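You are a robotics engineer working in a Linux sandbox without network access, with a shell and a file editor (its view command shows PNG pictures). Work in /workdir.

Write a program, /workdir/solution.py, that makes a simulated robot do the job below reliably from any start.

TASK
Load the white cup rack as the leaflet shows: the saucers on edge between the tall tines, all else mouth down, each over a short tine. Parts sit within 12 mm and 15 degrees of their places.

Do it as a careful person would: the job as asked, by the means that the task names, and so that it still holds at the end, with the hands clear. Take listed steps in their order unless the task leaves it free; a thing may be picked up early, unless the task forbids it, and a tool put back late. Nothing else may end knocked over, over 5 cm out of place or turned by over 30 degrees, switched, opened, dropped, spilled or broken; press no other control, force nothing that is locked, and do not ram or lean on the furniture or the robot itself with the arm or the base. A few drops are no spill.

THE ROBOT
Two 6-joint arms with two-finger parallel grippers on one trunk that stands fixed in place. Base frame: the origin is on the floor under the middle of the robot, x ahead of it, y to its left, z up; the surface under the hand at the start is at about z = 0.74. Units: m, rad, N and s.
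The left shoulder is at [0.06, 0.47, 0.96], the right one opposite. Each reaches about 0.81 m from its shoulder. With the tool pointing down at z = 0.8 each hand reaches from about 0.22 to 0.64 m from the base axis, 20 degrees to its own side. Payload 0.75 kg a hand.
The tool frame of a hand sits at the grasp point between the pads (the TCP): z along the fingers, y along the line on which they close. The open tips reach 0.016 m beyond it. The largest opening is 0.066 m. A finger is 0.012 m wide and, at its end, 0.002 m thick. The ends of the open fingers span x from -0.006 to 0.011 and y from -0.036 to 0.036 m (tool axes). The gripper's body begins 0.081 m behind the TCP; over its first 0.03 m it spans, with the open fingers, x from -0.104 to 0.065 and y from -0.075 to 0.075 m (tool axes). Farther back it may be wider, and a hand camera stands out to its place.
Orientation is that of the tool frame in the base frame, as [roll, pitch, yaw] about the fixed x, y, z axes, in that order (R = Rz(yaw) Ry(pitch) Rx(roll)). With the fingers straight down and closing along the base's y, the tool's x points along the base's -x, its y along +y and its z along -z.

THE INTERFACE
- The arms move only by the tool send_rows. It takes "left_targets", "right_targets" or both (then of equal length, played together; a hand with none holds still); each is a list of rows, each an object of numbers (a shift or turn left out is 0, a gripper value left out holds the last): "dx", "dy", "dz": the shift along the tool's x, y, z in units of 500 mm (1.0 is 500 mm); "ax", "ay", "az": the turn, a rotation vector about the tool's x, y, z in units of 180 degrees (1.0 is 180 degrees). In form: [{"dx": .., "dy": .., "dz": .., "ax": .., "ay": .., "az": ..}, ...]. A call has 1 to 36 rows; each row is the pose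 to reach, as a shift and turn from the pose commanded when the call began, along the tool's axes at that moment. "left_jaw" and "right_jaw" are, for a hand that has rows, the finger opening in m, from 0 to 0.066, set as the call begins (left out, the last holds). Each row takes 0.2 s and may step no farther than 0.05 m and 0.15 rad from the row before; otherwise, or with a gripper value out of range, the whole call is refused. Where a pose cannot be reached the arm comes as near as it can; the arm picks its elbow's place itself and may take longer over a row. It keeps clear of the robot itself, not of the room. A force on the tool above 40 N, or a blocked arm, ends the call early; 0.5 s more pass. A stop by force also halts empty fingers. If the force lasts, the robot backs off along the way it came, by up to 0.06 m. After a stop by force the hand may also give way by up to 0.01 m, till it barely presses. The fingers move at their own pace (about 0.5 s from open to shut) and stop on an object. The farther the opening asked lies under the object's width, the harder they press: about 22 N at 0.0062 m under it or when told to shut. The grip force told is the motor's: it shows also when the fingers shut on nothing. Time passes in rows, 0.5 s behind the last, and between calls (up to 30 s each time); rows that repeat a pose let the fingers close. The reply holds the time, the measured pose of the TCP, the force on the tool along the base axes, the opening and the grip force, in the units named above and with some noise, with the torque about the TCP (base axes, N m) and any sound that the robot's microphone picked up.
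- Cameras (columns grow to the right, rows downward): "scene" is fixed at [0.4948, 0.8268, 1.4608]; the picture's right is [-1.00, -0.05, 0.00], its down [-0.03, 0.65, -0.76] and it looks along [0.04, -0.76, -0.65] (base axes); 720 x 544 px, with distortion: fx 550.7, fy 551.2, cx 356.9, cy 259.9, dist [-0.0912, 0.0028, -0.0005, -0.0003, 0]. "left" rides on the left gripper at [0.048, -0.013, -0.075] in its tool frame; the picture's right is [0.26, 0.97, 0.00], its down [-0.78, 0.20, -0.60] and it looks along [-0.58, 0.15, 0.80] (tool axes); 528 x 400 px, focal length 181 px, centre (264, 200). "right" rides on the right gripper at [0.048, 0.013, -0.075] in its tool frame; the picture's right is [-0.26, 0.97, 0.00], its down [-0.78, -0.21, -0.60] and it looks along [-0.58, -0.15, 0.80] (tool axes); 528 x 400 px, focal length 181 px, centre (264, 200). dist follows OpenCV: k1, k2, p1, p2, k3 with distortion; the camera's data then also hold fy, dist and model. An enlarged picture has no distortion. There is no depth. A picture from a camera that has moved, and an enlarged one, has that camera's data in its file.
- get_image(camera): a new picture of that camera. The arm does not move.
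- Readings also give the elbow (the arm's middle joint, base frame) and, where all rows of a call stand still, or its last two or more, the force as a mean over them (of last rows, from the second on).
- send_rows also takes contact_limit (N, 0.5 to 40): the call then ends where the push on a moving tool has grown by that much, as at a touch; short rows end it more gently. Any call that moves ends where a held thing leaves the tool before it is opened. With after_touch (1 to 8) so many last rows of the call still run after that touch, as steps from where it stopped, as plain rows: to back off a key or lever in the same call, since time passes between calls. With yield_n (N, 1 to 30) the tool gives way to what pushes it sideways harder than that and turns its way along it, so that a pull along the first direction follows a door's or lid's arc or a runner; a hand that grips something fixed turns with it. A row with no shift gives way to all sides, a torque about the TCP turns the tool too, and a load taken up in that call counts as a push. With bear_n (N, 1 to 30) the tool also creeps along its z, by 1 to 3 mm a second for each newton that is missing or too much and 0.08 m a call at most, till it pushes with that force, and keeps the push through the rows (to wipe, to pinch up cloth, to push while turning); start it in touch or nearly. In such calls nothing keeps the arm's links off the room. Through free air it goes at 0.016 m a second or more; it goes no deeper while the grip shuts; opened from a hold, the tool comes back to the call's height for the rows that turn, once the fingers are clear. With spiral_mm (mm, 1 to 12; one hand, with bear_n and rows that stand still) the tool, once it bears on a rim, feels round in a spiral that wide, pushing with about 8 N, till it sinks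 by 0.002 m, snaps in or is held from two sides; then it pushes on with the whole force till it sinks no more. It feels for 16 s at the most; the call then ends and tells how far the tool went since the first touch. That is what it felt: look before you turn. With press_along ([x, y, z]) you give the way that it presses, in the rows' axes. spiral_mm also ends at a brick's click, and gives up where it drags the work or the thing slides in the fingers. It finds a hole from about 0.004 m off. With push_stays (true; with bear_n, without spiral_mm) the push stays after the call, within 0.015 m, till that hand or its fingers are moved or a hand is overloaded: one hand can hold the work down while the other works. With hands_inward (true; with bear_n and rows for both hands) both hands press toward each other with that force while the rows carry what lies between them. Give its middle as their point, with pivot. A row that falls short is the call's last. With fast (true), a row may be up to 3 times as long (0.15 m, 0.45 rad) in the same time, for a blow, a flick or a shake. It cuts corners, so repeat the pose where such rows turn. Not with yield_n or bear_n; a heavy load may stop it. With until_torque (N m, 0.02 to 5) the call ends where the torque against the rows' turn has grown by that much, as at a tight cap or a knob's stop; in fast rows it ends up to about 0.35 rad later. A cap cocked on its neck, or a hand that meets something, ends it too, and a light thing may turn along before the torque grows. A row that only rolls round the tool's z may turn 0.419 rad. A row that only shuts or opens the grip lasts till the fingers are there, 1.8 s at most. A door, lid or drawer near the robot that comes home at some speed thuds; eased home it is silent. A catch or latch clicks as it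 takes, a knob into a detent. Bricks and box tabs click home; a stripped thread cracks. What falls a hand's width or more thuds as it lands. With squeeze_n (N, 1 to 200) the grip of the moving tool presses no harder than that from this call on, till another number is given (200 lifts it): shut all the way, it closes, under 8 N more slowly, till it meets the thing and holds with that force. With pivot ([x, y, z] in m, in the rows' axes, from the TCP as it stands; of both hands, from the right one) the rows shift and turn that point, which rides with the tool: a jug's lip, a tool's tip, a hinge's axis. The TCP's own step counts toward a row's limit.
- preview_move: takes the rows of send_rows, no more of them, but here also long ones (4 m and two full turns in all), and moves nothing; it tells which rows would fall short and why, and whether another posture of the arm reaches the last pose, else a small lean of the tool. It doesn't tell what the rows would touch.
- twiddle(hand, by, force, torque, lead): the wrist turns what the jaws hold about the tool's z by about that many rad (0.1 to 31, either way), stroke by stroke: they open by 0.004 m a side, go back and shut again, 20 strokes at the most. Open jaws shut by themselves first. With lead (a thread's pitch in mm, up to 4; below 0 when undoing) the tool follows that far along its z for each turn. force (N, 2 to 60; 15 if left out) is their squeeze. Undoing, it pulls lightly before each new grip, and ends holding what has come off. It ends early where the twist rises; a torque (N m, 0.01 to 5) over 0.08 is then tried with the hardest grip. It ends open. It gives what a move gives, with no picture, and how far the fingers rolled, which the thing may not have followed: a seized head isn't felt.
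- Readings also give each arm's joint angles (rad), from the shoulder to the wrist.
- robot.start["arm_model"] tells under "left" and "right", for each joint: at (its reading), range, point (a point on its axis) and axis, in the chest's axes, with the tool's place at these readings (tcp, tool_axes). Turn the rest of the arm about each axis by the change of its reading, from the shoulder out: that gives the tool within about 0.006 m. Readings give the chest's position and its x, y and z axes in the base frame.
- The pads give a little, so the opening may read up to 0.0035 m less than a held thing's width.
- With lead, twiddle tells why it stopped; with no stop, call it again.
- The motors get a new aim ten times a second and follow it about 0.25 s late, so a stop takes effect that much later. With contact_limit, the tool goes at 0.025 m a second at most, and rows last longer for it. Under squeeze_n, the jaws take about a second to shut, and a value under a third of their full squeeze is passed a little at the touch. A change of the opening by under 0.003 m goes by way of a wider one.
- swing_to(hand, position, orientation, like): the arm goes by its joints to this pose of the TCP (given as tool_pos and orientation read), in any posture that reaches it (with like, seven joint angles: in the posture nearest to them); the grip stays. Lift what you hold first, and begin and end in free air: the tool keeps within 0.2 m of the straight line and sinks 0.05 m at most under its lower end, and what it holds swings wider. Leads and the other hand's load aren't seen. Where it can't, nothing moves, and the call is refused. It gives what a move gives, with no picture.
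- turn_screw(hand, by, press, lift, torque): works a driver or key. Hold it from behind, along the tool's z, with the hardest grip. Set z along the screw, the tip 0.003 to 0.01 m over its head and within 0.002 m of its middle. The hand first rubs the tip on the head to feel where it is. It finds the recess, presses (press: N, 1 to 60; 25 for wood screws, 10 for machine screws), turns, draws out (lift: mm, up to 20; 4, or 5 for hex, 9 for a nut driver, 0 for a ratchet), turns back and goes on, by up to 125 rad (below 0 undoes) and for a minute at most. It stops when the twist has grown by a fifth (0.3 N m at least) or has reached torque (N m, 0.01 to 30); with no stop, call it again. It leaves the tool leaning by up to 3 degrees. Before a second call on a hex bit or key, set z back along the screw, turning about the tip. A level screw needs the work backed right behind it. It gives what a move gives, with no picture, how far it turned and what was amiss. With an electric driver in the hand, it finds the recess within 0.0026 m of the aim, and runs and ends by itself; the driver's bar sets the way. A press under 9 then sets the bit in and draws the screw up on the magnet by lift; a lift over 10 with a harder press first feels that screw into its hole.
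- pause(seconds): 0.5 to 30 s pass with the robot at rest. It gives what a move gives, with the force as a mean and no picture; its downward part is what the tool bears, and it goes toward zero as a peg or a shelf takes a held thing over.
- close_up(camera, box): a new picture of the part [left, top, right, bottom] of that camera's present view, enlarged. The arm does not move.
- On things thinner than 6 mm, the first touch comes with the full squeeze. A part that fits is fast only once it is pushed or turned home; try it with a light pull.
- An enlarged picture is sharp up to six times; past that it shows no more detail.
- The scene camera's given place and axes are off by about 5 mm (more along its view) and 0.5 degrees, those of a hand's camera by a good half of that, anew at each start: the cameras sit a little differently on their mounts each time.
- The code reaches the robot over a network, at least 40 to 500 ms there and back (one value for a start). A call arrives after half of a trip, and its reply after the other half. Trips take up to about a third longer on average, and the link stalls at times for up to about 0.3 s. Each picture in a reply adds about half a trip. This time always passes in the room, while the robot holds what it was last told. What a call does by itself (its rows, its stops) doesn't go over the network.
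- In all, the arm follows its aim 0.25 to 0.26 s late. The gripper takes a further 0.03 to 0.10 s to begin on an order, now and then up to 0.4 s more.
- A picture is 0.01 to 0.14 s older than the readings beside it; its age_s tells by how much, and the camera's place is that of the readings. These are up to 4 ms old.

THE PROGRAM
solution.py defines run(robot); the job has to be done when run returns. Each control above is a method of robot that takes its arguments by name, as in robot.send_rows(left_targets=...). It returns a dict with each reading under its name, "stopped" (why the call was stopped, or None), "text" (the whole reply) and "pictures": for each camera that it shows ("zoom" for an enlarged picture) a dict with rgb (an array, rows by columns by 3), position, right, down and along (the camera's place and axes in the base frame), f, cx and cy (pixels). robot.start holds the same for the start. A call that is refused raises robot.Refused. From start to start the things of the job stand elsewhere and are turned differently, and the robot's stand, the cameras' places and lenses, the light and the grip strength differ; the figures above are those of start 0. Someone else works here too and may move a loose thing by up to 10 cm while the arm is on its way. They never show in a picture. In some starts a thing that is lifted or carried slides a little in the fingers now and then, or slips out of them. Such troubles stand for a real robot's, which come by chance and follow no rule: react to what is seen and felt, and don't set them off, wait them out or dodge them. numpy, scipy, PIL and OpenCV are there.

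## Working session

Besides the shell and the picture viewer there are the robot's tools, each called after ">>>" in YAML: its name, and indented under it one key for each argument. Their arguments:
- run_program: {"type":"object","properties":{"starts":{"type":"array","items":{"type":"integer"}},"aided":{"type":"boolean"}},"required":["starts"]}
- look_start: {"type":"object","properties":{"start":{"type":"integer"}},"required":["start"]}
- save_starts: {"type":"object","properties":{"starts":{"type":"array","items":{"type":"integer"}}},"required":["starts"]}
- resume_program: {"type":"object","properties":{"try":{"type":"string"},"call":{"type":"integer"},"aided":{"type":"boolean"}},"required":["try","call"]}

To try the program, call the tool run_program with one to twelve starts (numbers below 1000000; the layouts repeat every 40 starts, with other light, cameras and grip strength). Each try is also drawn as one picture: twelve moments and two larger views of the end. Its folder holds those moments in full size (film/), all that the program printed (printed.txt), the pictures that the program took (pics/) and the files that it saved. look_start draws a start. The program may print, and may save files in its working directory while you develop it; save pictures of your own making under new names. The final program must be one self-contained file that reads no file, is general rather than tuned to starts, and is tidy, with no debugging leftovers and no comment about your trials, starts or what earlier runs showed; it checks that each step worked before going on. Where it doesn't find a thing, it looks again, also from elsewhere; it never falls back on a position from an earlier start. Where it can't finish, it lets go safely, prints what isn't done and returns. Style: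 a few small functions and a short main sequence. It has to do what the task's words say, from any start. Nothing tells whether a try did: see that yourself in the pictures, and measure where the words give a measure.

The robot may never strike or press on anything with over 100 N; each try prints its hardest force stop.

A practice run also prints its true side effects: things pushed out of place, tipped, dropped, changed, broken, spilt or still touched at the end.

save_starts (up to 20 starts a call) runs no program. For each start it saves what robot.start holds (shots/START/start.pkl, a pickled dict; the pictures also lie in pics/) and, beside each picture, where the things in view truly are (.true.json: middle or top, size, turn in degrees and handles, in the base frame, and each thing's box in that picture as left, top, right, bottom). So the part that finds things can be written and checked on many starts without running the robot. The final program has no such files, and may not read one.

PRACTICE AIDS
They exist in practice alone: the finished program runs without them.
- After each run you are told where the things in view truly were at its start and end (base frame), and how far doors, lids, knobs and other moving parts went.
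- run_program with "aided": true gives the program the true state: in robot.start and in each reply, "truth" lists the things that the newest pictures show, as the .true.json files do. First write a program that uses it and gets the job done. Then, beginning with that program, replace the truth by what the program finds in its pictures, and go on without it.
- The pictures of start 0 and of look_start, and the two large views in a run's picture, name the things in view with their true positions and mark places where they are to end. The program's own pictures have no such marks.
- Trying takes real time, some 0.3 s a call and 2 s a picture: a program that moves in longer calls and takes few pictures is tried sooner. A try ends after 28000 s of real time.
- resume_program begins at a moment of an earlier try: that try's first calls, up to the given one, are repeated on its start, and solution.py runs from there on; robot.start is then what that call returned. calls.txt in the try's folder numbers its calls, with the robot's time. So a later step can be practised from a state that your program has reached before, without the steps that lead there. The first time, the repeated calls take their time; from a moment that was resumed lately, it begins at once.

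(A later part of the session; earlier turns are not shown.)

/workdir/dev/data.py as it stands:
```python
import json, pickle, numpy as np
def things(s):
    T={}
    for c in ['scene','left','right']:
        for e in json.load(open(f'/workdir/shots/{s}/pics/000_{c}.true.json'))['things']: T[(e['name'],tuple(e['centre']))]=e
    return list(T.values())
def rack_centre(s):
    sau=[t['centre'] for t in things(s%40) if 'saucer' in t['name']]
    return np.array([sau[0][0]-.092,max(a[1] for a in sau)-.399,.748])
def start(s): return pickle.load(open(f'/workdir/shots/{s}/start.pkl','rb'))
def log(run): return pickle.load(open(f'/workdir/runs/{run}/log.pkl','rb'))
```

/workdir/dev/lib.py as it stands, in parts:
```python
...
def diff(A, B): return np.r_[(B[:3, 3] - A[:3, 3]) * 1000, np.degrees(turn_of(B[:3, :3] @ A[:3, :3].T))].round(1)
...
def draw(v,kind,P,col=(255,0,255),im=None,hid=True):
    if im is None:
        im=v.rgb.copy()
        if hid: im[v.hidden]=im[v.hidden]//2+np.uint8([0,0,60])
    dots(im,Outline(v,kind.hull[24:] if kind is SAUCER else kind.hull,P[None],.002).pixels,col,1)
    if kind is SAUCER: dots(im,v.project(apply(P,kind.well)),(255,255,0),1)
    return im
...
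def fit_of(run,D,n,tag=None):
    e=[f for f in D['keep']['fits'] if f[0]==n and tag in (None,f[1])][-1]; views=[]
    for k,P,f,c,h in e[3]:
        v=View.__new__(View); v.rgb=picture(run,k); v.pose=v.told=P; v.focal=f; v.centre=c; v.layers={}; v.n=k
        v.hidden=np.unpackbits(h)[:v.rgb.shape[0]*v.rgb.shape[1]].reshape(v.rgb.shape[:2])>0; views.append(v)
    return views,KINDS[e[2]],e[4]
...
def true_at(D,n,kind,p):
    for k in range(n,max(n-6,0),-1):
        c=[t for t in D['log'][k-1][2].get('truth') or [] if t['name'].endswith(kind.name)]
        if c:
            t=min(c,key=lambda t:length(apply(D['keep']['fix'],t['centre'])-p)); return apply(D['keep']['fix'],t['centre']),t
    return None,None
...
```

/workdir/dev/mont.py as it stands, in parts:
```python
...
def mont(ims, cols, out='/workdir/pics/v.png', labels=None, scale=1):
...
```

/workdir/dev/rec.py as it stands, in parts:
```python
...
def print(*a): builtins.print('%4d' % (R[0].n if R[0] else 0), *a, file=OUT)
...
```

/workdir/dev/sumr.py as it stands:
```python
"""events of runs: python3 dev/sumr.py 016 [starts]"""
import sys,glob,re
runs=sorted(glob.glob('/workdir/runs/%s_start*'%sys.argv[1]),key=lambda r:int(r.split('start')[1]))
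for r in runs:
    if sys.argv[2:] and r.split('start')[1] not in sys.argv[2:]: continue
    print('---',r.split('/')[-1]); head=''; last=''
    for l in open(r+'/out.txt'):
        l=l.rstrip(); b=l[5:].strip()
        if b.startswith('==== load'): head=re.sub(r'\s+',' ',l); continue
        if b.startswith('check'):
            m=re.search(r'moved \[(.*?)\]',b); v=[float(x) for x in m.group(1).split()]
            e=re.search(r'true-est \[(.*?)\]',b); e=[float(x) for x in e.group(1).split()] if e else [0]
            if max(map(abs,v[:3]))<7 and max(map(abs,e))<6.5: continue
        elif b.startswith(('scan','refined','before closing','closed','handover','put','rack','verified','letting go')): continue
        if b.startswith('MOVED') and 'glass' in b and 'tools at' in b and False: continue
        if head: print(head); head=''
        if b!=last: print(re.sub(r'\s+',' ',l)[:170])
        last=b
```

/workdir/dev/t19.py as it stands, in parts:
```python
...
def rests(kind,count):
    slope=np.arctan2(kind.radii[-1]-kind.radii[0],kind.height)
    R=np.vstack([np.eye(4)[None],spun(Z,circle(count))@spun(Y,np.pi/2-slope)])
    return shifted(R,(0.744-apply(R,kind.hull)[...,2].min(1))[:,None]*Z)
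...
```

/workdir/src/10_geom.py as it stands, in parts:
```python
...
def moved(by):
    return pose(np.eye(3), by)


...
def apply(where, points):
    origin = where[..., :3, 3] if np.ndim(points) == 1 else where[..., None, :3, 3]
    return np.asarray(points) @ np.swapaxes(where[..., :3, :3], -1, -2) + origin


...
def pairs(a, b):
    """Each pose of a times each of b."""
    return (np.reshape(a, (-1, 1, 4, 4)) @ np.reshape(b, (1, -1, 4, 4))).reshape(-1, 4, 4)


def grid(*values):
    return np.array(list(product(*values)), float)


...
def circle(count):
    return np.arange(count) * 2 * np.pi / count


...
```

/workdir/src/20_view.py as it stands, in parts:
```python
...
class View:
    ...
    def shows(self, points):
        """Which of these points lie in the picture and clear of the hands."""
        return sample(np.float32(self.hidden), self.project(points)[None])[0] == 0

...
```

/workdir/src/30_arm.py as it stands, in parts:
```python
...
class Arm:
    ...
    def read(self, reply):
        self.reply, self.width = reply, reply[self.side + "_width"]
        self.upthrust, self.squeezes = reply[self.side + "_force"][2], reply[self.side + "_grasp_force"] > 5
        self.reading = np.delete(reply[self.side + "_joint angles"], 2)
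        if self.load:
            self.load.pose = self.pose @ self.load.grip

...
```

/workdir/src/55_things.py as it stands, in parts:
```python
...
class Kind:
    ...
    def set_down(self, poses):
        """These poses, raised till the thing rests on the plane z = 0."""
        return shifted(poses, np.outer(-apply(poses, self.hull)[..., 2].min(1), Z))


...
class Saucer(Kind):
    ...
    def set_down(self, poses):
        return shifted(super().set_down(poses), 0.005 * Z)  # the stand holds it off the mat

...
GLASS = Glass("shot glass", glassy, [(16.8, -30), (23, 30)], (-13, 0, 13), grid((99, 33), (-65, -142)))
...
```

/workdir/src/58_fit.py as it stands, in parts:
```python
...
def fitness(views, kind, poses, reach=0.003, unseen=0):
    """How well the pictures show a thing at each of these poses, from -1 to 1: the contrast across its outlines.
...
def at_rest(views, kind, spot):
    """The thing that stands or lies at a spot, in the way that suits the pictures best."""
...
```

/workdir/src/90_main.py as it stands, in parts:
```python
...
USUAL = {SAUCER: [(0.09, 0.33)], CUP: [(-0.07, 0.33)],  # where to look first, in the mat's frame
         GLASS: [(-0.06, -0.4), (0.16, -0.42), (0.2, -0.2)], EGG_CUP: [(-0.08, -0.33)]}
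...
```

>>> run_program:
  starts: [122,125,127,134,144,146,151,153]
  aided: true

```text
start 122: the program ran to its end; ended at 2307 s after 977 calls; force stops 0; side effects: none; picture: runs/028_start122/film.png
truly, at the start (base frame, m): espresso saucer middle [0.62, 0.299, 0.808], turned -90.0 degrees; espresso saucer middle [0.62, 0.253, 0.808], turned -90.0 degrees; espresso saucer middle [0.62, 0.207, 0.808], turned -90.0 degrees; espresso saucer middle [0.62, 0.161, 0.808], turned -90.0 degrees; espresso cup middle [0.505, 0.28, 0.775], turned -90.0 degrees; espresso cup middle [0.505, 0.185, 0.775], turned -90.0 degrees; espresso cup middle [0.413, 0.28, 0.775], turned -90.0 degrees; espresso cup middle [0.413, 0.185, 0.775], turned -90.0 degrees; shot glass middle [0.781, -0.527, 0.76], turned 93.0 degrees; shot glass middle [0.624, -0.395, 0.778], turned 48.0 degrees; shot glass middle [0.436, -0.6, 0.77], turned -53.0 degrees; shot glass middle [0.586, -0.502, 0.778], turned 31.0 degrees; egg cup middle [0.488, -0.38, 0.77], turned -90.0 degrees; egg cup middle [0.478, -0.465, 0.77], turned 102.0 degrees; egg cup middle [0.424, -0.379, 0.77], turned -7.0 degrees; egg cup middle [0.406, -0.472, 0.77], turned -90.0 degrees
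truly, at the end (base frame, m): espresso saucer middle [0.604, -0.086, 0.817], turned 0.0 degrees; espresso saucer middle [0.604, -0.041, 0.817], turned 0.0 degrees; espresso saucer middle [0.604, 0.049, 0.817], turned -1.0 degrees; espresso saucer middle [0.604, 0.004, 0.817], turned -179.0 degrees; espresso cup middle [0.433, -0.044, 0.783], turned 166.0 degrees; espresso cup middle [0.495, 0.041, 0.783], turned -158.0 degrees; espresso cup middle [0.433, 0.044, 0.783], turned -173.0 degrees; espresso cup middle [0.495, -0.046, 0.783], turned 135.0 degrees; shot glass middle [0.63, -0.163, 0.786], turned -57.0 degrees; shot glass middle [0.563, -0.162, 0.786], turned -12.0 degrees; shot glass middle [0.63, -0.239, 0.786], turned -87.0 degrees; shot glass middle [0.563, -0.24, 0.786], turned -13.0 degrees; egg cup middle [0.498, -0.242, 0.778], turned 153.0 degrees; egg cup middle [0.499, -0.164, 0.778], turned 36.0 degrees; egg cup middle [0.431, -0.165, 0.778], turned 26.0 degrees; egg cup middle [0.434, -0.242, 0.778], turned -40.0 degrees

start 125: the program ran to its end; ended at 2071 s after 929 calls; force stops 0; side effects: none; picture: runs/028_start125/film.png
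truly, at the start (base frame, m): espresso saucer middle [0.62, 0.449, 0.808], turned -90.0 degrees; espresso saucer middle [0.62, 0.403, 0.808], turned -90.0 degrees; espresso saucer middle [0.62, 0.357, 0.808], turned -90.0 degrees; espresso saucer middle [0.62, 0.311, 0.808], turned -90.0 degrees; espresso cup middle [0.505, 0.43, 0.775], turned -90.0 degrees; espresso cup middle [0.505, 0.335, 0.775], turned -90.0 degrees; espresso cup middle [0.413, 0.43, 0.775], turned -90.0 degrees; espresso cup middle [0.418, 0.342, 0.775], turned -37.0 degrees; shot glass middle [0.691, -0.288, 0.778], turned 159.0 degrees; shot glass middle [0.346, -0.446, 0.76], turned 165.0 degrees; shot glass middle [0.555, -0.381, 0.778], turned -160.0 degrees; shot glass middle [0.715, -0.458, 0.76], turned 18.0 degrees; egg cup middle [0.502, -0.234, 0.77], turned -38.0 degrees; egg cup middle [0.495, -0.311, 0.77], turned 100.0 degrees; egg cup middle [0.407, -0.214, 0.77], turned -130.0 degrees; egg cup middle [0.406, -0.322, 0.77], turned -90.0 degrees
truly, at the end (base frame, m): espresso saucer middle [0.604, 0.063, 0.817], turned -2.0 degrees; espresso saucer middle [0.604, 0.199, 0.817], turned -5.0 degrees; espresso saucer middle [0.604, 0.153, 0.817], turned -16.0 degrees; espresso saucer middle [0.604, 0.108, 0.817], turned -8.0 degrees; espresso cup middle [0.498, 0.101, 0.783], turned 174.0 degrees; espresso cup middle [0.431, 0.104, 0.783], turned -96.0 degrees; espresso cup middle [0.43, 0.191, 0.783], turned -103.0 degrees; shot glass middle [0.561, -0.09, 0.786], turned 150.0 degrees; shot glass middle [0.63, -0.092, 0.786], turned 41.0 degrees; shot glass middle [0.563, -0.016, 0.786], turned 86.0 degrees; shot glass middle [0.63, -0.013, 0.786], turned 13.0 degrees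; egg cup middle [0.496, -0.093, 0.778], turned 18.0 degrees; egg cup middle [0.496, -0.014, 0.778], turned 121.0 degrees; egg cup middle [0.431, -0.093, 0.778], turned -145.0 degrees; egg cup middle [0.431, -0.014, 0.778], turned 17.0 degrees

start 127: the program ran to its end; ended at 1777 s after 854 calls; force stops 0; side effects: none; picture: runs/028_start127/film.png
truly, at the start (base frame, m): espresso saucer middle [0.52, 0.349, 0.808], turned -90.0 degrees; espresso saucer middle [0.52, 0.303, 0.808], turned -90.0 degrees; espresso saucer middle [0.52, 0.257, 0.808], turned -90.0 degrees; espresso saucer middle [0.52, 0.211, 0.808], turned -90.0 degrees; espresso cup middle [0.405, 0.33, 0.775], turned -90.0 degrees; espresso cup middle [0.405, 0.235, 0.775], turned -90.0 degrees; espresso cup middle [0.313, 0.33, 0.775], turned -90.0 degrees; espresso cup middle [0.329, 0.232, 0.775], turned -109.0 degrees; shot glass middle [0.503, -0.302, 0.778], turned -48.0 degrees; shot glass middle [0.716, -0.429, 0.77], turned -167.0 degrees; shot glass middle [0.453, -0.534, 0.76], turned -23.0 degrees; shot glass middle [0.296, -0.53, 0.77], turned -70.0 degrees; egg cup middle [0.388, -0.33, 0.77], turned -90.0 degrees; egg cup middle [0.396, -0.439, 0.77], turned -91.0 degrees; egg cup middle [0.306, -0.33, 0.77], turned -90.0 degrees; egg cup middle [0.306, -0.422, 0.77], turned -90.0 degrees
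truly, at the end (base frame, m): espresso saucer middle [0.504, 0.009, 0.817], turned -3.0 degrees; espresso saucer middle [0.504, 0.054, 0.817], turned -3.0 degrees; espresso saucer middle [0.504, -0.036, 0.817], turned 0.0 degrees; espresso saucer middle [0.504, 0.099, 0.818], turned -2.0 degrees; espresso cup middle [0.396, 0.002, 0.783], turned 165.0 degrees; espresso cup middle [0.396, 0.09, 0.783], turned -162.0 degrees; espresso cup middle [0.33, 0.091, 0.783], turned -177.0 degrees; espresso cup middle [0.33, 0.002, 0.783], turned 149.0 degrees; shot glass middle [0.53, -0.192, 0.786], turned 102.0 degrees; shot glass middle [0.462, -0.191, 0.786], turned 67.0 degrees; shot glass middle [0.53, -0.116, 0.786], turned -109.0 degrees; shot glass middle [0.462, -0.115, 0.786], turned 90.0 degrees; egg cup middle [0.399, -0.115, 0.778], turned -35.0 degrees; egg cup middle [0.397, -0.191, 0.778], turned 122.0 degrees; egg cup middle [0.331, -0.115, 0.778], turned 116.0 degrees; egg cup middle [0.331, -0.191, 0.778], turned -50.0 degrees

start 134: the program ran to its end; ended at 2176 s after 1014 calls; force stops 0; side effects: none; picture: runs/028_start134/film.png
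truly, at the start (base frame, m): espresso saucer middle [0.62, 0.299, 0.808], turned -90.0 degrees; espresso saucer middle [0.62, 0.253, 0.808], turned -90.0 degrees; espresso saucer middle [0.62, 0.207, 0.808], turned -90.0 degrees; espresso saucer middle [0.62, 0.161, 0.808], turned -90.0 degrees; espresso cup middle [0.505, 0.28, 0.775], turned -90.0 degrees; espresso cup middle [0.505, 0.185, 0.775], turned -90.0 degrees; espresso cup middle [0.413, 0.28, 0.775], turned -90.0 degrees; espresso cup middle [0.413, 0.185, 0.775], turned -90.0 degrees; shot glass middle [0.635, -0.339, 0.778], turned -81.0 degrees; shot glass middle [0.469, -0.53, 0.778], turned -179.0 degrees; shot glass middle [0.673, -0.605, 0.76], turned -132.0 degrees; shot glass middle [0.635, -0.414, 0.778], turned 73.0 degrees; egg cup middle [0.488, -0.38, 0.77], turned -90.0 degrees; egg cup middle [0.502, -0.457, 0.77], turned -66.0 degrees; egg cup middle [0.406, -0.38, 0.77], turned -90.0 degrees; egg cup middle [0.406, -0.472, 0.77], turned -90.0 degrees
truly, at the end (base frame, m): espresso saucer middle [0.604, 0.049, 0.817], turned -2.0 degrees; espresso saucer middle [0.604, 0.004, 0.817], turned 1.0 degrees; espresso saucer middle [0.604, -0.086, 0.817], turned 1.0 degrees; espresso saucer middle [0.604, -0.041, 0.817], turned 180.0 degrees; espresso cup middle [0.432, 0.042, 0.783], turned -168.0 degrees; espresso cup middle [0.497, -0.046, 0.783], turned 13.0 degrees; espresso cup middle [0.432, -0.046, 0.783], turned -3.0 degrees; espresso cup middle [0.5, 0.04, 0.783], turned -164.0 degrees; shot glass middle [0.565, -0.243, 0.786], turned -40.0 degrees; shot glass middle [0.565, -0.162, 0.786], turned -175.0 degrees; shot glass middle [0.626, -0.166, 0.786], turned 75.0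 degrees; shot glass middle [0.628, -0.242, 0.786], turned -30.0 degrees; egg cup middle [0.43, -0.165, 0.778], turned -24.0 degrees; egg cup middle [0.432, -0.244, 0.778], turned 67.0 degrees; egg cup middle [0.497, -0.242, 0.778], turned 165.0 degrees; egg cup middle [0.499, -0.165, 0.778], turned 93.0 degrees

start 144: the program ran to its end; ended at 2221 s after 1036 calls; force stops 0; side effects: none; picture: runs/028_start144/film.png
truly, at the start (base frame, m): espresso saucer middle [0.67, 0.399, 0.808], turned -90.0 degrees; espresso saucer middle [0.67, 0.353, 0.808], turned -90.0 degrees; espresso saucer middle [0.67, 0.307, 0.808], turned -90.0 degrees; espresso saucer middle [0.67, 0.261, 0.808], turned -90.0 degrees; espresso cup middle [0.555, 0.38, 0.775], turned -90.0 degrees; espresso cup middle [0.555, 0.285, 0.775], turned -90.0 degrees; espresso cup middle [0.486, 0.377, 0.775], turned -92.0 degrees; espresso cup middle [0.463, 0.285, 0.775], turned -90.0 degrees; shot glass middle [0.699, -0.322, 0.778], turned -165.0 degrees; shot glass middle [0.643, -0.528, 0.77], turned 120.0 degrees; shot glass middle [0.623, -0.275, 0.778], turned -90.0 degrees; shot glass middle [0.529, -0.468, 0.77], turned -93.0 degrees; egg cup middle [0.535, -0.264, 0.77], turned 156.0 degrees; egg cup middle [0.533, -0.389, 0.77], turned 15.0 degrees; egg cup middle [0.439, -0.258, 0.77], turned 149.0 degrees; egg cup middle [0.45, -0.386, 0.77], turned -121.0 degrees
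truly, at the end (base frame, m): espresso saucer middle [0.653, 0.104, 0.817], turned -5.0 degrees; espresso saucer middle [0.654, 0.057, 0.817], turned 2.0 degrees; espresso saucer middle [0.653, 0.149, 0.817], turned -3.0 degrees; espresso saucer middle [0.653, 0.013, 0.817], turned -177.0 degrees; espresso cup middle [0.48, 0.056, 0.783], turned 14.0 degrees; espresso cup middle [0.549, 0.053, 0.783], turned -131.0 degrees; espresso cup middle [0.48, 0.143, 0.783], turned 104.0 degrees; espresso cup middle [0.545, 0.141, 0.783], turned -174.0 degrees; shot glass middle [0.612, -0.141, 0.786], turned -64.0 degrees; shot glass middle [0.678, -0.142, 0.786], turned 0.0 degrees; shot glass middle [0.613, -0.065, 0.786], turned 137.0 degrees; shot glass middle [0.679, -0.065, 0.786], turned -124.0 degrees; egg cup middle [0.547, -0.066, 0.778], turned 76.0 degrees; egg cup middle [0.547, -0.142, 0.778], turned 35.0 degrees; egg cup middle [0.48, -0.142, 0.778], turned 22.0 degrees; egg cup middle [0.479, -0.065, 0.778], turned -54.0 degrees

start 146: the program ran to its end; ended at 2133 s after 971 calls; force stops 0; side effects: none; picture: runs/028_start146/film.png
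truly, at the start (base frame, m): espresso saucer middle [0.52, 0.449, 0.808], turned -90.0 degrees; espresso saucer middle [0.52, 0.403, 0.808], turned -90.0 degrees; espresso saucer middle [0.52, 0.357, 0.808], turned -90.0 degrees; espresso saucer middle [0.52, 0.311, 0.808], turned -90.0 degrees; espresso cup middle [0.405, 0.43, 0.775], turned -90.0 degrees; espresso cup middle [0.405, 0.335, 0.775], turned -90.0 degrees; espresso cup middle [0.313, 0.43, 0.775], turned -90.0 degrees; espresso cup middle [0.296, 0.341, 0.775], turned -125.0 degrees; shot glass middle [0.486, -0.378, 0.778], turned -119.0 degrees; shot glass middle [0.757, -0.336, 0.77], turned -174.0 degrees; shot glass middle [0.656, -0.009, 0.766], turned -27.0 degrees; shot glass middle [0.693, -0.24, 0.77], turned 175.0 degrees; egg cup middle [0.388, -0.23, 0.77], turned -90.0 degrees; egg cup middle [0.388, -0.322, 0.77], turned -90.0 degrees; egg cup middle [0.306, -0.23, 0.77], turned -90.0 degrees; egg cup middle [0.306, -0.322, 0.77], turned -90.0 degrees
truly, at the end (base frame, m): espresso saucer middle [0.504, 0.198, 0.817], turned -7.0 degrees; espresso saucer middle [0.504, 0.109, 0.817], turned -2.0 degrees; espresso saucer middle [0.504, 0.064, 0.817], turned -4.0 degrees; espresso saucer middle [0.504, 0.154, 0.817], turned -8.0 degrees; espresso cup middle [0.396, 0.192, 0.783], turned 59.0 degrees; espresso cup middle [0.396, 0.104, 0.783], turned -161.0 degrees; espresso cup middle [0.331, 0.19, 0.783], turned 135.0 degrees; espresso cup middle [0.329, 0.104, 0.783], turned 166.0 degrees; shot glass middle [0.531, -0.013, 0.786], turned 67.0 degrees; shot glass middle [0.462, -0.017, 0.786], turned 52.0 degrees; shot glass middle [0.656, -0.009, 0.766], turned -27.0 degrees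; shot glass middle [0.531, -0.09, 0.786], turned -4.0 degrees; egg cup middle [0.332, -0.015, 0.778], turned 73.0 degrees; egg cup middle [0.394, -0.091, 0.778], turned -32.0 degrees; egg cup middle [0.331, -0.092, 0.778], turned 25.0 degrees; egg cup middle [0.397, -0.014, 0.778], turned -159.0 degrees

start 151: the program ran to its end; ended at 2282 s after 1024 calls; force stops 0; side effects: none; picture: runs/028_start151/film.png
truly, at the start (base frame, m): espresso saucer middle [0.62, 0.349, 0.808], turned -90.0 degrees; espresso saucer middle [0.62, 0.303, 0.808], turned -90.0 degrees; espresso saucer middle [0.62, 0.257, 0.808], turned -90.0 degrees; espresso saucer middle [0.62, 0.211, 0.808], turned -90.0 degrees; espresso cup middle [0.505, 0.33, 0.775], turned -90.0 degrees; espresso cup middle [0.505, 0.235, 0.775], turned -90.0 degrees; espresso cup middle [0.413, 0.33, 0.775], turned -90.0 degrees; espresso cup middle [0.413, 0.235, 0.775], turned -90.0 degrees; shot glass middle [0.606, -0.333, 0.778], turned -125.0 degrees; shot glass middle [0.781, -0.276, 0.76], turned -109.0 degrees; shot glass middle [0.635, -0.565, 0.77], turned -107.0 degrees; shot glass middle [0.673, -0.41, 0.778], turned 42.0 degrees; egg cup middle [0.488, -0.33, 0.77], turned -90.0 degrees; egg cup middle [0.488, -0.422, 0.77], turned -90.0 degrees; egg cup middle [0.388, -0.344, 0.77], turned -41.0 degrees; egg cup middle [0.406, -0.422, 0.77], turned -90.0 degrees
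truly, at the end (base frame, m): espresso saucer middle [0.604, 0.099, 0.817], turned -3.0 degrees; espresso saucer middle [0.604, -0.036, 0.817], turned -1.0 degrees; espresso saucer middle [0.604, 0.053, 0.817], turned -2.0 degrees; espresso saucer middle [0.604, 0.009, 0.817], turned -179.0 degrees; espresso cup middle [0.431, 0.006, 0.783], turned 165.0 degrees; espresso cup middle [0.498, 0.002, 0.783], turned -145.0 degrees; espresso cup middle [0.433, 0.091, 0.783], turned 79.0 degrees; espresso cup middle [0.499, 0.089, 0.783], turned -86.0 degrees; shot glass middle [0.629, -0.115, 0.786], turned -117.0 degrees; shot glass middle [0.63, -0.193, 0.786], turned 148.0 degrees; shot glass middle [0.562, -0.115, 0.786], turned 121.0 degrees; shot glass middle [0.563, -0.192, 0.786], turned 22.0 degrees; egg cup middle [0.498, -0.193, 0.778], turned 162.0 degrees; egg cup middle [0.498, -0.116, 0.778], turned -47.0 degrees; egg cup middle [0.431, -0.116, 0.778], turned 92.0 degrees; egg cup middle [0.432, -0.192, 0.778], turned 105.0 degrees

start 153: the program ran to its end; ended at 2202 s after 935 calls; force stops 0; side effects: none; picture: runs/028_start153/film.png
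truly, at the start (base frame, m): espresso saucer middle [0.62, 0.449, 0.808], turned -90.0 degrees; espresso saucer middle [0.62, 0.403, 0.808], turned -90.0 degrees; espresso saucer middle [0.62, 0.357, 0.808], turned -90.0 degrees; espresso saucer middle [0.62, 0.311, 0.808], turned -90.0 degrees; espresso cup middle [0.505, 0.43, 0.775], turned -90.0 degrees; espresso cup middle [0.518, 0.327, 0.775], turned 2.0 degrees; espresso cup middle [0.413, 0.43, 0.775], turned -90.0 degrees; espresso cup middle [0.413, 0.335, 0.775], turned -90.0 degrees; shot glass middle [0.777, -0.323, 0.76], turned 80.0 degrees; shot glass middle [0.643, -0.378, 0.778], turned -52.0 degrees; shot glass middle [0.596, -0.182, 0.778], turned -22.0 degrees; shot glass middle [0.401, -0.429, 0.77], turned -69.0 degrees; egg cup middle [0.488, -0.23, 0.77], turned -90.0 degrees; egg cup middle [0.488, -0.322, 0.77], turned -90.0 degrees; egg cup middle [0.406, -0.23, 0.77], turned -90.0 degrees; egg cup middle [0.388, -0.341, 0.77], turned 112.0 degrees
truly, at the end (base frame, m): espresso saucer middle [0.604, 0.064, 0.817], turned 1.0 degrees; espresso saucer middle [0.604, 0.199, 0.817], turned -3.0 degrees; espresso saucer middle [0.604, 0.154, 0.817], turned -6.0 degrees; espresso saucer middle [0.604, 0.108, 0.817], turned 0.0 degrees; espresso cup middle [0.432, 0.102, 0.783], turned 68.0 degrees; espresso cup middle [0.497, 0.104, 0.783], turned 135.0 degrees; espresso cup middle [0.429, 0.191, 0.783], turned -113.0 degrees; espresso cup middle [0.495, 0.193, 0.783], turned -1.0 degrees; shot glass middle [0.627, -0.012, 0.786], turned -94.0 degrees; shot glass middle [0.629, -0.091, 0.786], turned 137.0 degrees; shot glass middle [0.561, -0.014, 0.786], turned -23.0 degrees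; shot glass middle [0.564, -0.09, 0.786], turned 142.0 degrees; egg cup middle [0.431, -0.014, 0.778], turned 17.0 degrees; egg cup middle [0.498, -0.092, 0.778], turned 147.0 degrees; egg cup middle [0.431, -0.093, 0.778], turned -20.0 degrees; egg cup middle [0.497, -0.016, 0.778], turned 140.0 degrees
```

```bash
cd /workdir; cp -r src bak/src_028; python3 dev/sumr.py 028 | grep -v "approach missed\|made way\|==== \|rack view . True\|rack view 2 False\| end t" | cut -c1-150 | head -90
```

```text
--- 028_start122
 79 explored [4, 4, 4, 4] t 209
 136 the saucer has been moved
--- 028_start125
 80 explored [4, 4, 4, 4] t 203
 96 check left w 3.0 moved [-7.2 -2. 26.6 4. -2.6 1.2] r61 z7.5 slant 12 lean -15 fit 0.59 true-est [-1. -2.2 -2.9](tool) tilt true 87 est 89 yaw -10
 322 MOVED espresso cup [-22. 264. 27.] tilt 0 tools at [122, 798]
 325 the espresso cup has been moved
--- 028_start127
 93 explored [4, 4, 4, 4] t 224
 603 MOVED egg cup [-114. -401. 22.] tilt 0 tools at [899, 177]
 605 the egg cup has been moved
--- 028_start134
 81 explored [4, 4, 4, 4] t 201
 135 the saucer has been moved
 256 the saucer has been moved
 565 MOVED shot glass [ 108. -314. 33.] tilt 1 tools at [937, 16]
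 840 check right w 40.6 moved [ 6.2 1.8 -8.3 3. -11.6 -1.7] phi 168 h 3 off 5.5 fit 0.53 true-est [-3.3 -0.6 4.7](tool) tilt true 178 est 168 yaw 72
--- 028_start144
 89 explored [4, 4, 4, 4] t 219
--- 028_start146
 105 explored [4, 4, 3, 4] t 254
 402 check left w 53.5 moved [ 0.8 5.9 19.1 -3.5 -1. 2.2] phi 3 h 18 off 0.2 fit 0.42 true-est [ 0.1 -0.7 -0.9](tool) tilt true 42 est 42 yaw -92
 469 check right w 41.3 moved [-1.6 -0.6 -6.2 -1.8 -0.5 2.7] phi 4 h 4 off 0.6 fit 0.43 true-est [ 0.2 -2.1 10.4](tool) tilt true 67 est 67 yaw 126
 482 check left w 43.7 moved [-8.7 -1. -3.7 -1.7 -0.8 -0.3] phi 106 h 24 off 2.0 fit 0.60 true-est [-0.3 0. -0.2](tool) tilt true 122 est 123 yaw 170
 636 the shot glass cannot be reached
 800 MOVED egg cup [ -95. -224. 22.] tilt 0 tools at [650, 176]
 802 the egg cup has been moved
 943 the shot glass cannot be reached
 971 not done: a place for one shot glass is not filled
--- 028_start151
 84 explored [4, 4, 4, 4] t 226
 140 the saucer has been moved
 220 check left w 2.9 moved [ 4.7 -6.2 20.5 5.6 -13.2 -5.5] r56 z6.1 slant 25 lean -18 fit 0.53 true-est [ 0.2 -0.7 -1.3](tool) tilt true 84 est 84 ya
--- 028_start153
 79 explored [4, 4, 4, 4] t 217
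```

View /workdir/runs/028_start146/film.png

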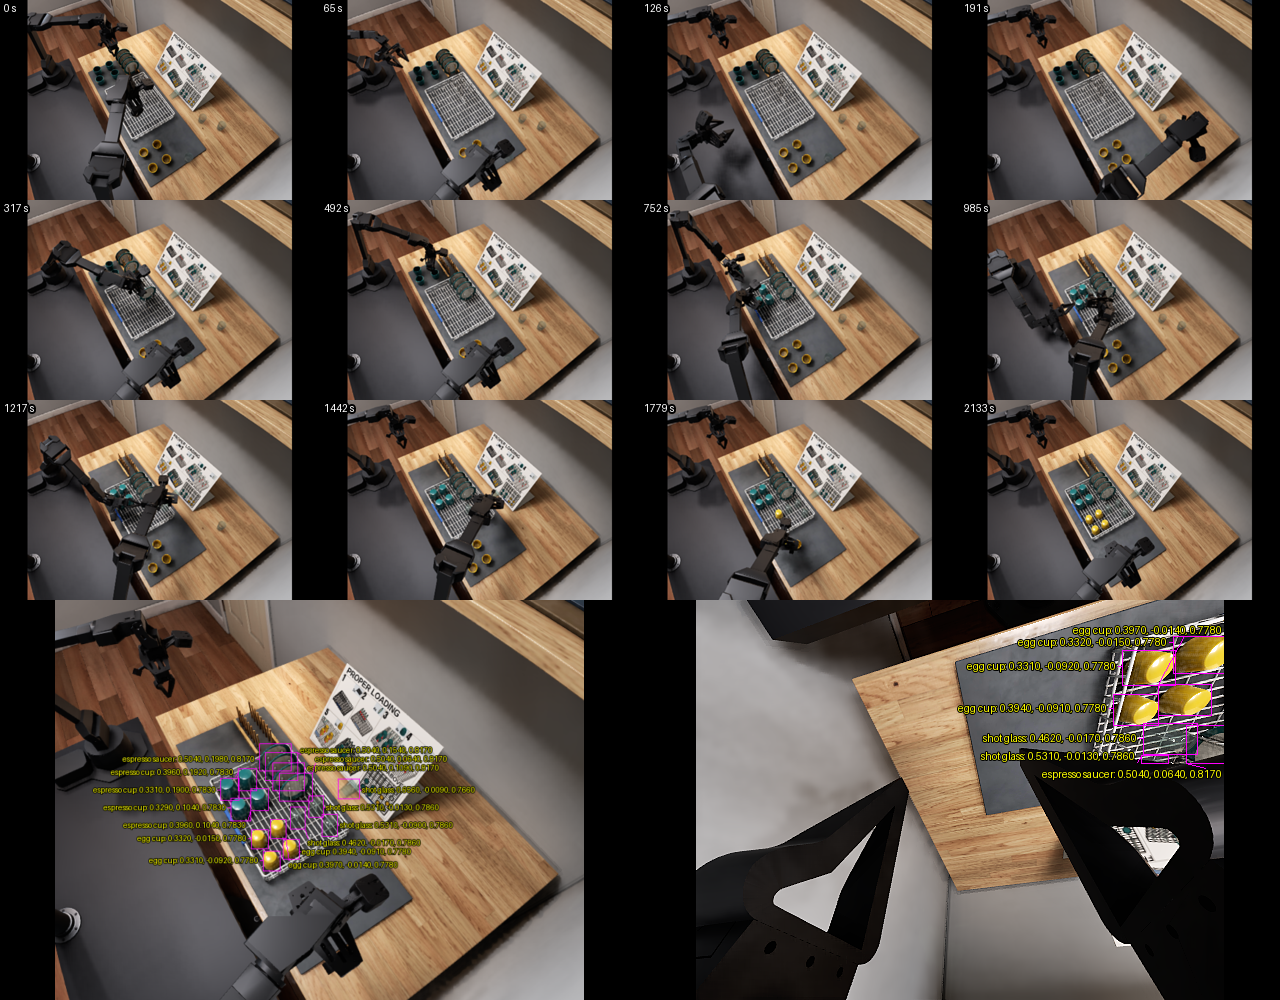

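```bash
cd /workdir; grep "scan glass\|rack \[\|==== load shot\|cannot\|scan $" runs/028_start146/out.txt | tr -s ' ' | cut -c1-190 | head -40; cat src/58_fit.py src/52_outline.py; cat dev/mont.py
```

```text
 59 rack [429.6 39.8 750. ] leaflet [255.9 -0.7 -8. ] t 148
 81 scan glass [ 327. -387. 19.] 0.65 t0; glass [ 263. -290. 21.] 0.65 t1; glass [ 57. -429. 28.] 0.54 t0;
 93 scan glass [ 56. -429. 28.] 0.55 t0; glass [ 262. -290. 21.] 0.62 t1; glass [ 327. -387. 18.] 0.57 t0;
 105 scan glass [ 56. -429. 27.] 0.53 t1; glass [ 327. -387. 18.] 0.63 t1; glass [ 263. -290. 21.] 0.60 t1;
 445 ==== load shot glass [ 99. -65. 38.] t 923
 451 scan glass [ 327. -387. 18.] 0.63 t1; glass [ 263. -290. 21.] 0.60 t1; glass [ 57. -429. 28.] 0.63 t1;
 511 ==== load shot glass [ 99. -142. 38.] t 1076
 517 scan glass [ 327. -387. 18.] 0.63 t1; glass [ 263. -290. 20.] 0.74 t0;
 575 ==== load shot glass [ 33. -65. 38.] t 1225
 581 scan glass [ 326. -386. 20.] 0.73 t1;
 616 ==== load shot glass [ 33. -142. 38.] t 1320
 632 scan glass [232. -68. 33.] 0.43 t84;
 636 scan glass [225. -60. 16.] 0.72 t67;
 636 the shot glass cannot be reached
 655 scan glass [225. -60. 16.] 0.72 t67;
 659 scan glass [225. -60. 16.] 0.72 t67;
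 659 the shot glass cannot be reached
 677 scan glass [225. -60. 16.] 0.68 t67;
 681 scan glass [225. -60. 16.] 0.68 t67;
 681 the shot glass cannot be reached
 699 scan glass [225. -60. 16.] 0.73 t67;
 703 scan glass [225. -60. 16.] 0.71 t69;
 703 the shot glass cannot be reached
 939 ==== load shot glass [ 33. -142. 38.] t 2052
 943 scan glass [225. -59. 17.] 0.72 t69;
 943 the shot glass cannot be reached

# ---------------------------------------------------------------- finding things by their outlines

def fitness(views, kind, poses, reach=0.003, unseen=0):
    """How well the pictures show a thing at each of these poses, from -1 to 1: the contrast across its outlines.

    The more of them is hidden, the nearer this comes to `unseen`."""
    votes = np.tanh(np.hstack([kind.votes(view, np.reshape(poses, (-1, 4, 4)), reach) for view in views]))
    doubt = 0.2 * len(views) * samples(reach)
    return (np.nansum(votes, 1) + doubt * unseen) / (np.isfinite(votes).sum(1) + doubt)


def apart(poses, other):
    """How far poses of a round thing are from another one; a centimetre or 15 degrees count as 1."""
    return length(poses[..., :3, 3] - other[:3, 3]) / 0.01 + angle(poses[..., :3, 2], other[:3, 2]) / 0.26


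def refine(views, kind, guess, shift, spin, axes=np.eye(3), stay=0):
    """The pose near a guess that suits the pictures best, sought so far along and about the given axes.

    Each step `apart` from the guess has to gain `stay`."""
    def poses(steps):
        return pose(turn(steps[:, 3:] * spin @ axes.T) @ guess[:3, :3], guess[:3, 3] + steps[:, :3] * shift @ axes.T)

    def cost(steps, reach):
        return stay * apart(poses(steps), guess) - fitness(views, kind, poses(steps), reach)

    return poses(descend(cost, np.geomspace(np.clip(0.6 * np.max(shift), 0.003, 0.012), 0.0007, 10).clip(0.0015)))[0]


def peaks(poses, scores, count, gap):
    """The best of some poses, no two of them nearer to each other than a gap."""
    for _ in range(count):
        best = poses[scores.argmax()]
        scores = np.where(apart(poses, best) < gap, -9, scores)
        yield best


def in_hand(views, kind, tool, grip):
    """The pose of a thing in a tool's fingers; it may have slid and swung since it sat as `grip` tells."""
    slides, swings = grid(*[np.linspace(-0.028, 0.028, 15)] * 2) @ [X, Z], spun(Y, np.linspace(-0.6, 0.6, 11))
    guess, rough = tool @ kind.seated(grip), tool @ kind.seated(pairs(moved(PAD + slides), swings @ moved(-PAD) @ grip))
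    starts = [guess, *peaks(rough, fitness(views, kind, rough, FINE) - 0.02 * apart(rough, guess), 3, 1)]
    ends = np.array([refine(views, kind, start, [0.004, 0.002, 0.004], [0.03, 0.08, 0.03], tool[:3, :3], 0.02)
                     for start in starts] + [refine(views, kind, guess, 0.008, 0.12)])
    return ends[np.argmax(fitness(views, kind, ends, 0.002) - 0.02 * apart(ends, guess))]


def either_way(views, kind, tool, grip):
    """As `in_hand`, but allowing that a glass was taken the other way round than it seemed to lie."""
    grips = [grip] + [pose(turn(np.pi * Y) @ grip[:3, :3], grip[:3, 3])] * (kind is GLASS)
    ends = np.array([in_hand(views, kind, tool, each) for each in grips])
    return ends[np.argmax(fitness(views, kind, ends) - 0.08 * np.arange(len(ends)))]


def at_rest(views, kind, spot):
    """The thing that stands or lies at a spot, in the way that suits the pictures best."""
    near, found = moved(spot + grid(*[np.linspace(-1, 1, 5) * kind.step] * 2, [0])), []
    for guesses, spin, likely in kind.rests:
        rough = pairs(near, kind.set_down(guesses))
        scores = fitness(views, kind, rough, 0.006)
        if scores.max() > 0.25 or not found:
            where = refine(views, kind, rough[scores.argmax()], [0.007, 0.007, 0.004], spin)
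            found.append((fitness(views, kind, where)[0] + likely, where))
    where = refine(views, kind, max(found, key=lambda each: each[0])[1], 0.004, 0.15, stay=0.05)
    return Thing(kind, where, fitness(views, kind, where)[0])


def detect(views, kind, spots):
    """Things of a kind that rest at or between these spots of a surface."""
    rough = pairs(moved(spots), kind.set_down(np.array([each[0] for each, _, _ in kind.rests[:4]])))
    scores = np.hstack([fitness(views, kind, part, 0.009) for part in np.array_split(rough, len(rough) // 3000 + 1)])
    things = []
    while scores.max() > 0.3 and len(things) < 9:
        spot = spots[scores.argmax() * len(spots) // len(rough)]
        things.append(at_rest(views, kind, spot))
        for middle in (spot, things[-1].middle):
            scores[length(rough[:, :2, 3] - middle[:2]) < 0.033] = -1
    return [thing for thing in things if thing.seen > kind.seen
            and max(view.shows(apply(thing.pose, kind.hull)).mean() for view in views) > 0.6]


def find_leaflet(views, rack):
    spots = grid(np.arange(0.18, 0.45, 0.02), np.arange(-0.3, 0.3, 0.02), [-0.008])
    rough = rack @ pairs(moved(spots), spun(Z, np.linspace(-0.6, 0.6, 9)))
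    views = [view for view in views if view.holds(view.project(apply(rack, [0.33, 0, 0.1])))]
    return refine(views, Leaflet, rough[fitness(views, Leaflet, rough, 0.02).argmax()], [0.02, 0.02, 0], 0.1 * Z)

# ---------------------------------------------------------------- colours and outlines

FINE = 0.004  # a search that reaches no farther from an outline looks at it closely


def teal(red, green, blue):
    return [(0.6 * green + 0.4 * blue - red).clip(-0.05, 0.55) / 0.25]


def yellow(red, green, blue):
    return [(0.3 * red + 0.7 * green - blue).clip(0.3, 1.4) / 0.4]


def edgy(*layers):
    """How clear an edge runs through a pixel, as a vector at twice the angle of its normal."""
    slopes = sum((cv2.Sobel(layer, -1, 1, 0) + 1j * cv2.Sobel(layer, -1, 0, 1)) ** 2 for layer in layers) / 192
    slopes /= 0.5 * np.abs(slopes) + cv2.GaussianBlur(np.abs(slopes), (0, 0), 3) + 0.015 ** 2
    return [slopes.real, slopes.imag]


def white(red, green, blue):
    return [np.minimum(red, blue) / 0.4]


def glassy(red, green, blue):
    """The glass's faint tint as it shows on grey and on wood, and how much like wood a pixel is."""
    on_grey = green - 0.6 * red - 0.4 * blue
    gaudy = cv2.dilate(np.uint8(on_grey > 0.22), np.ones((7, 7))) > 0
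    return np.where(gaudy, np.nan, [on_grey / 0.03, (0.5 * green + 0.25 * blue - red) / 0.08, red - blue])


def paper(red, green, blue):
    return [cv2.morphologyEx(blue, cv2.MORPH_CLOSE, np.ones((5, 5))) / 0.3]


def tint(view, colour, blur):
    """Layers that tell how much each pixel has of a colour, in units of a clear contrast."""
    if (colour, blur) not in view.layers:
        layers = np.dstack(colour(*view.chroma(0.6)))
        known = np.float32(~view.hidden & np.isfinite(layers[..., 0]))[..., None]
        soft = cv2.GaussianBlur(np.dstack([np.nan_to_num(layers) * known, known]).astype(np.float32), (0, 0), blur)
        view.layers[colour, blur] = soft[..., :-1] / np.where(soft[..., -1:] > 0.7, soft[..., -1:], np.nan)
    return view.layers[colour, blur]


def samples(reach):
    return 24 if reach > FINE else 48


class Outline:
    """Evenly spaced pixels round a convex body at each of some poses, and the outward normals there."""

    def __init__(self, view, hull, poses, reach):
        self.view, self.reach, self.scale = view, reach, view.scale(poses[:, :3, 3])[:, None, None]
        self.blur = np.clip(round(0.3 * reach * np.median(self.scale)), 0.6, 6)
        count, pixels = samples(reach), view.project(apply(poses, hull)).astype(np.float32)
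        outmost = (np.float32(ring(count * 2 // 3)[:, :2]) @ pixels.swapaxes(1, 2)).argmax(2)
        corners = np.take_along_axis(pixels, np.c_[outmost, outmost[:, 0]][..., None], 1)
        way = np.cumsum(length(np.diff(corners, axis=1, prepend=corners[:, :1])) + 1e-3, 1, float)
        rows = 2 * np.arange(len(poses))[:, None]
        points = np.interp(rows + np.arange(count) / count, (rows + way / way[:, -1:]).flat, (corners @ [1, 1j]).flat)
        normals = np.exp(1j * np.angle(np.roll(points, -1, 1) - np.roll(points, 1, 1))) * -1j
        self.pixels, self.normals = (np.stack([each.real, each.imag], -1) for each in (points, normals))

    def beside(self, colour, by):
        """A colour's layers so many metres outside the outline; inside it, if that is below 0."""
        pixels = self.pixels + np.sign(by) * self.normals * np.maximum(abs(by) * self.scale, 0.8)
        return np.moveaxis(sample(tint(self.view, colour, self.blur), pixels), 2, 0)

    def contrast(self, colour, inside=1, outside=1):
        """How much more of a colour there is inside than outside, looking no farther than so many metres."""
        return (self.beside(colour, -min(self.reach, inside)) - self.beside(colour, min(self.reach, outside)))[0]

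    def edge(self):
        """How much more of an edge of any colours runs along it than beside it."""
        ridge = self.beside(edgy, 0) - (self.beside(edgy, -self.reach) + self.beside(edgy, self.reach)) / 2
        return np.hypot(1, self.blur) * ((ridge[0] - 1j * ridge[1]) * (self.normals @ [1, 1j]) ** 2).real

    def faces(self, directions):
        """Which of its bits face this way in the picture."""
        return (self.normals * directions[:, None]).sum(2) > 0
import sys, pickle, cv2, numpy as np
def mont(ims, cols, out='/workdir/pics/v.png', labels=None, scale=1):
    h=max(i.shape[0] for i in ims); w=max(i.shape[1] for i in ims); rows=-(-len(ims)//cols)
    M=np.zeros((rows*h,cols*w,3),np.uint8)
    for k,i in enumerate(ims):
        i=np.ascontiguousarray(i[...,::-1] if i.ndim==3 else np.dstack([i]*3)).copy()
        cv2.putText(i,str(labels[k] if labels else k),(4,18),0,.6,(0,0,255),2)
        M[k//cols*h:k//cols*h+i.shape[0],k%cols*w:k%cols*w+i.shape[1]]=i
    if scale!=1: M=cv2.resize(M,None,fx=scale,fy=scale,interpolation=cv2.INTER_AREA if scale<1 else cv2.INTER_CUBIC)
    cv2.imwrite(out,M)
if __name__=='__main__':
    L=pickle.load(open(sys.argv[1]+'/log.pkl','rb'))['log']
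    idx=[int(a) for a in sys.argv[3:]]
    mont([L[i]['pic']['rgb'] for i in idx],int(sys.argv[2]),labels=idx)
```

```bash
cd /workdir; export OMP_NUM_THREADS=1 OPENBLAS_NUM_THREADS=1; cat > /tmp/t4.py <<'E'
exec(open('/workdir/dev/lib.py').read())
run='028_start146'; D=data.log(run)
views,kind,poses=fit_of(run,D,636,'scan'); P=poses[0]; print(P, true_at(D,636,GLASS,P[:3,3]))
ims=[];lab=[]
for n in (81,93,105,451,632):
    views,kind,poses=fit_of(run,D,n,'scan')
    print(n,[ (round(float(v.shows(apply(P,GLASS.hull)).mean()),2), fitness([v],GLASS,P)[0].round(2)) for v in views], fitness(views,GLASS,P), fitness(views,GLASS,P,0.009))
    t=at_rest(views,GLASS,np.r_[P[:2,3],D['keep']['rack'][2,3]-.003]); print('  at_rest',t.seen,diff(P,t.pose))
    spots=grid(np.arange(-.03,.031,.01)+P[0,3],np.arange(-.03,.031,.01)+P[1,3],[D['keep']['rack'][2,3]-.003])
    rough = pairs(moved(spots), kind.set_down(np.array([each[0] for each, _, _ in kind.rests[:4]])))
    print('  rough',fitness(views,GLASS,rough,0.009).max())
    if n in (81,93,632):
      for v in views[-2:]:
        ims.append(draw(v,GLASS,P)); lab.append(v.n)
mont(ims,3,labels=lab)
E
python3 /tmp/t4.py
```

```text
[[ 0.3886  0.0933  0.9167  0.6534]
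 [-0.1386  0.9895 -0.0419 -0.0245]
 [-0.9109 -0.1108  0.3974  0.7666]
 [ 0.      0.      0.      1.    ]] (array([ 0.6544, -0.0238,  0.768 ]), {'name': 'shot glass', 'centre': [0.656, -0.009, 0.766], 'size': [0.046, 0.046, 0.06], 'yaw': -27.0, 'tilt': 67, 'foot_top_z': [0.73, 0.803]})
81 [(0.0, np.float64(0.0)), (0.0, np.float64(0.0)), (0.0, np.float64(0.0)), (0.0, np.float64(0.0)), (0.4, np.float64(0.63)), (0.0, np.float64(0.0))] [0.3193] [0.1395]
  at_rest 0.17213677817447132 [ -3.9   4.9   9.    1.3 -67.8   4.9]
  rough 0.17003623918555247
93 [(0.0, np.float64(0.0)), (0.0, np.float64(0.0)), (0.0, np.float64(0.0)), (0.0, np.float64(0.0)), (0.5, np.float64(0.66)), (0.19, np.float64(0.35))] [0.408] [0.2338]
  at_rest 0.30025722456687604 [ 7.4 -1.7  3.   9.3 17.4 10.4]
  rough 0.24622632056167443
105 [(0.0, np.float64(0.0)), (0.0, np.float64(0.0)), (0.0, np.float64(0.0)), (0.0, np.float64(0.0)), (0.12, np.float64(0.3)), (0.19, np.float64(0.32))] [0.1563] [0.0333]
  at_rest 0.07328767569367876 [-11.3  -6.2  12.6   5.1 -66.1  10.4]
  rough 0.20036875644576882
451 [(0.0, np.float64(0.0)), (0.0, np.float64(0.0))] [0.] [0.]
  at_rest 0.0 [ -5.7  -5.8   8.3   1.2 -66.6   6.4]
  rough 0.0
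632 [(0.0, np.float64(0.0)), (0.0, np.float64(0.0)), (0.0, np.float64(0.0)), (0.06, np.float64(0.0)), (0.83, np.float64(0.64)), (0.0, np.float64(0.0))] [0.4675] [0.3335]
  at_rest 0.4227130339906271 [ 6.6 -8.6 16.6  8.2 17.8 14.9]
  rough 0.36687875405336035
```

View /workdir/pics/v.png

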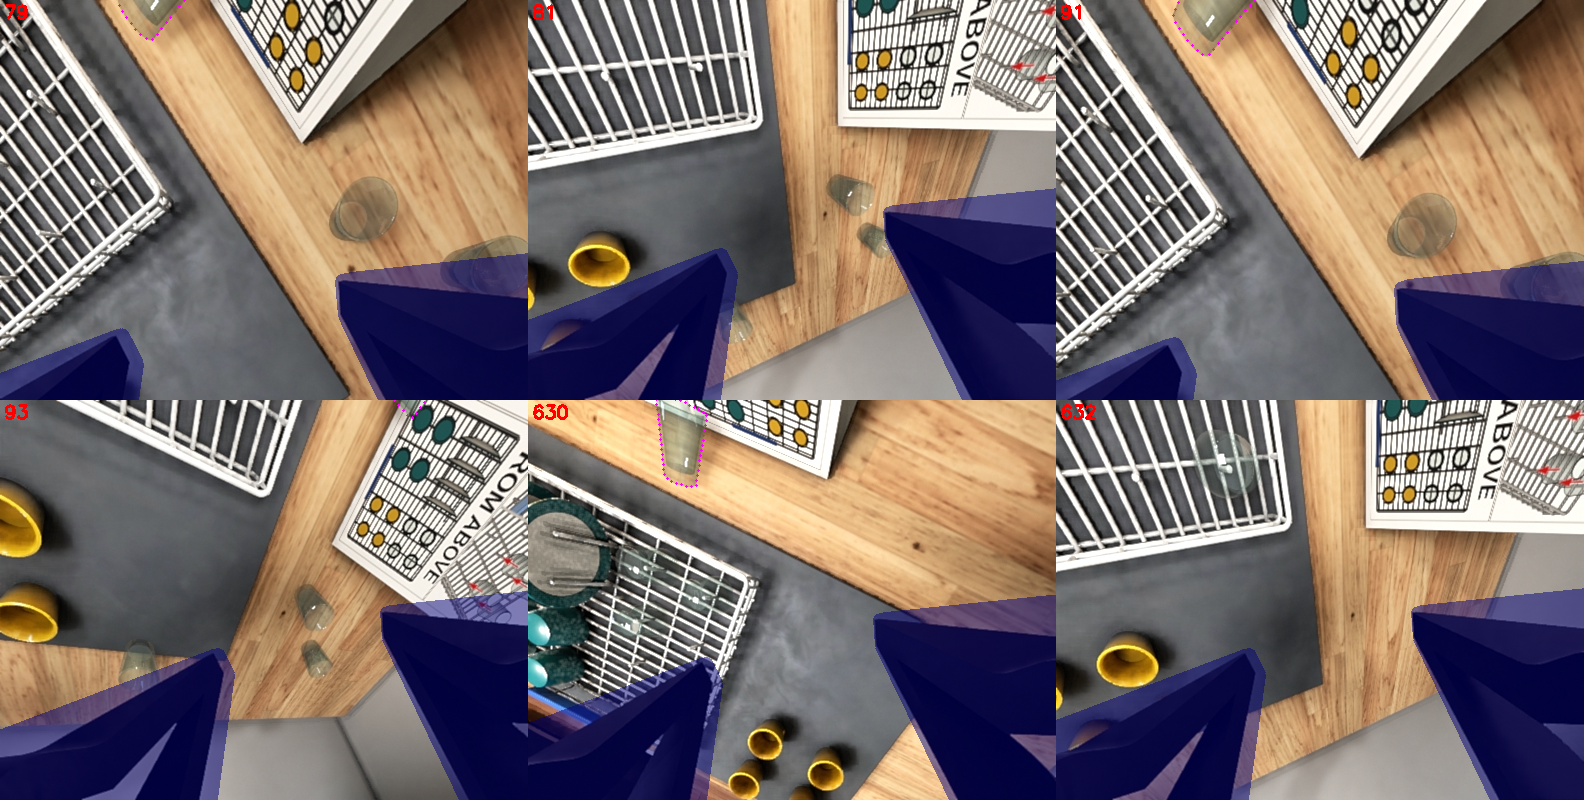

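```bash
cd /workdir; export OMP_NUM_THREADS=1 OPENBLAS_NUM_THREADS=1; cat > /tmp/t5.py <<'E'
exec(open('/workdir/dev/lib.py').read())
im=np.full((560,900,3),255,np.uint8)
def px(p): return (int(150-p[1]*1000),int(420-p[0]*1000))
cv2.rectangle(im,px((.14,.186)),px((-.14,-.186)),(0,0,0))
for s in range(40):
    c=data.rack_centre(s); G=[t for t in data.things(s) if 'glass' in t['name']]
    if len(G)!=4: print(s,len(G))
    for t in G:
        p=np.array(t['centre'])-c; cv2.circle(im,px(p),4,(255,0,0) if t['tilt']>30 else (0,0,255),-1); cv2.putText(im,str(s),px(p),0,.35,(0,0,0))
for p in USUAL[GLASS]: cv2.circle(im,px(p),180,(0,160,0)); cv2.circle(im,px(p),120,(0,220,220))
mont([im],1)
for r in sorted(glob.glob('/workdir/runs/02[145678]_*')):
    L=open(r+'/out.txt').read().split('explored')
    print(r.split('/')[-1][:3],int(r.split('start')[1])%40,[L[0].count('scan '+k) for k in ('aucer','o cup','glass','g cup')],L[1][:13],end=' | ')
E
python3 /tmp/t5.py
```

```text
24 3
26 3Traceback (most recent call last):
  File "/tmp/t5.py", line 14, in <module>
    print(r.split('/')[-1][:3],int(r.split('start')[1])%40,[L[0].count('scan '+k) for k in ('aucer','o cup','glass','g cup')],L[1][:13],end=' | ')
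                                                                                                                              ~^^^
IndexError: list index out of range
```

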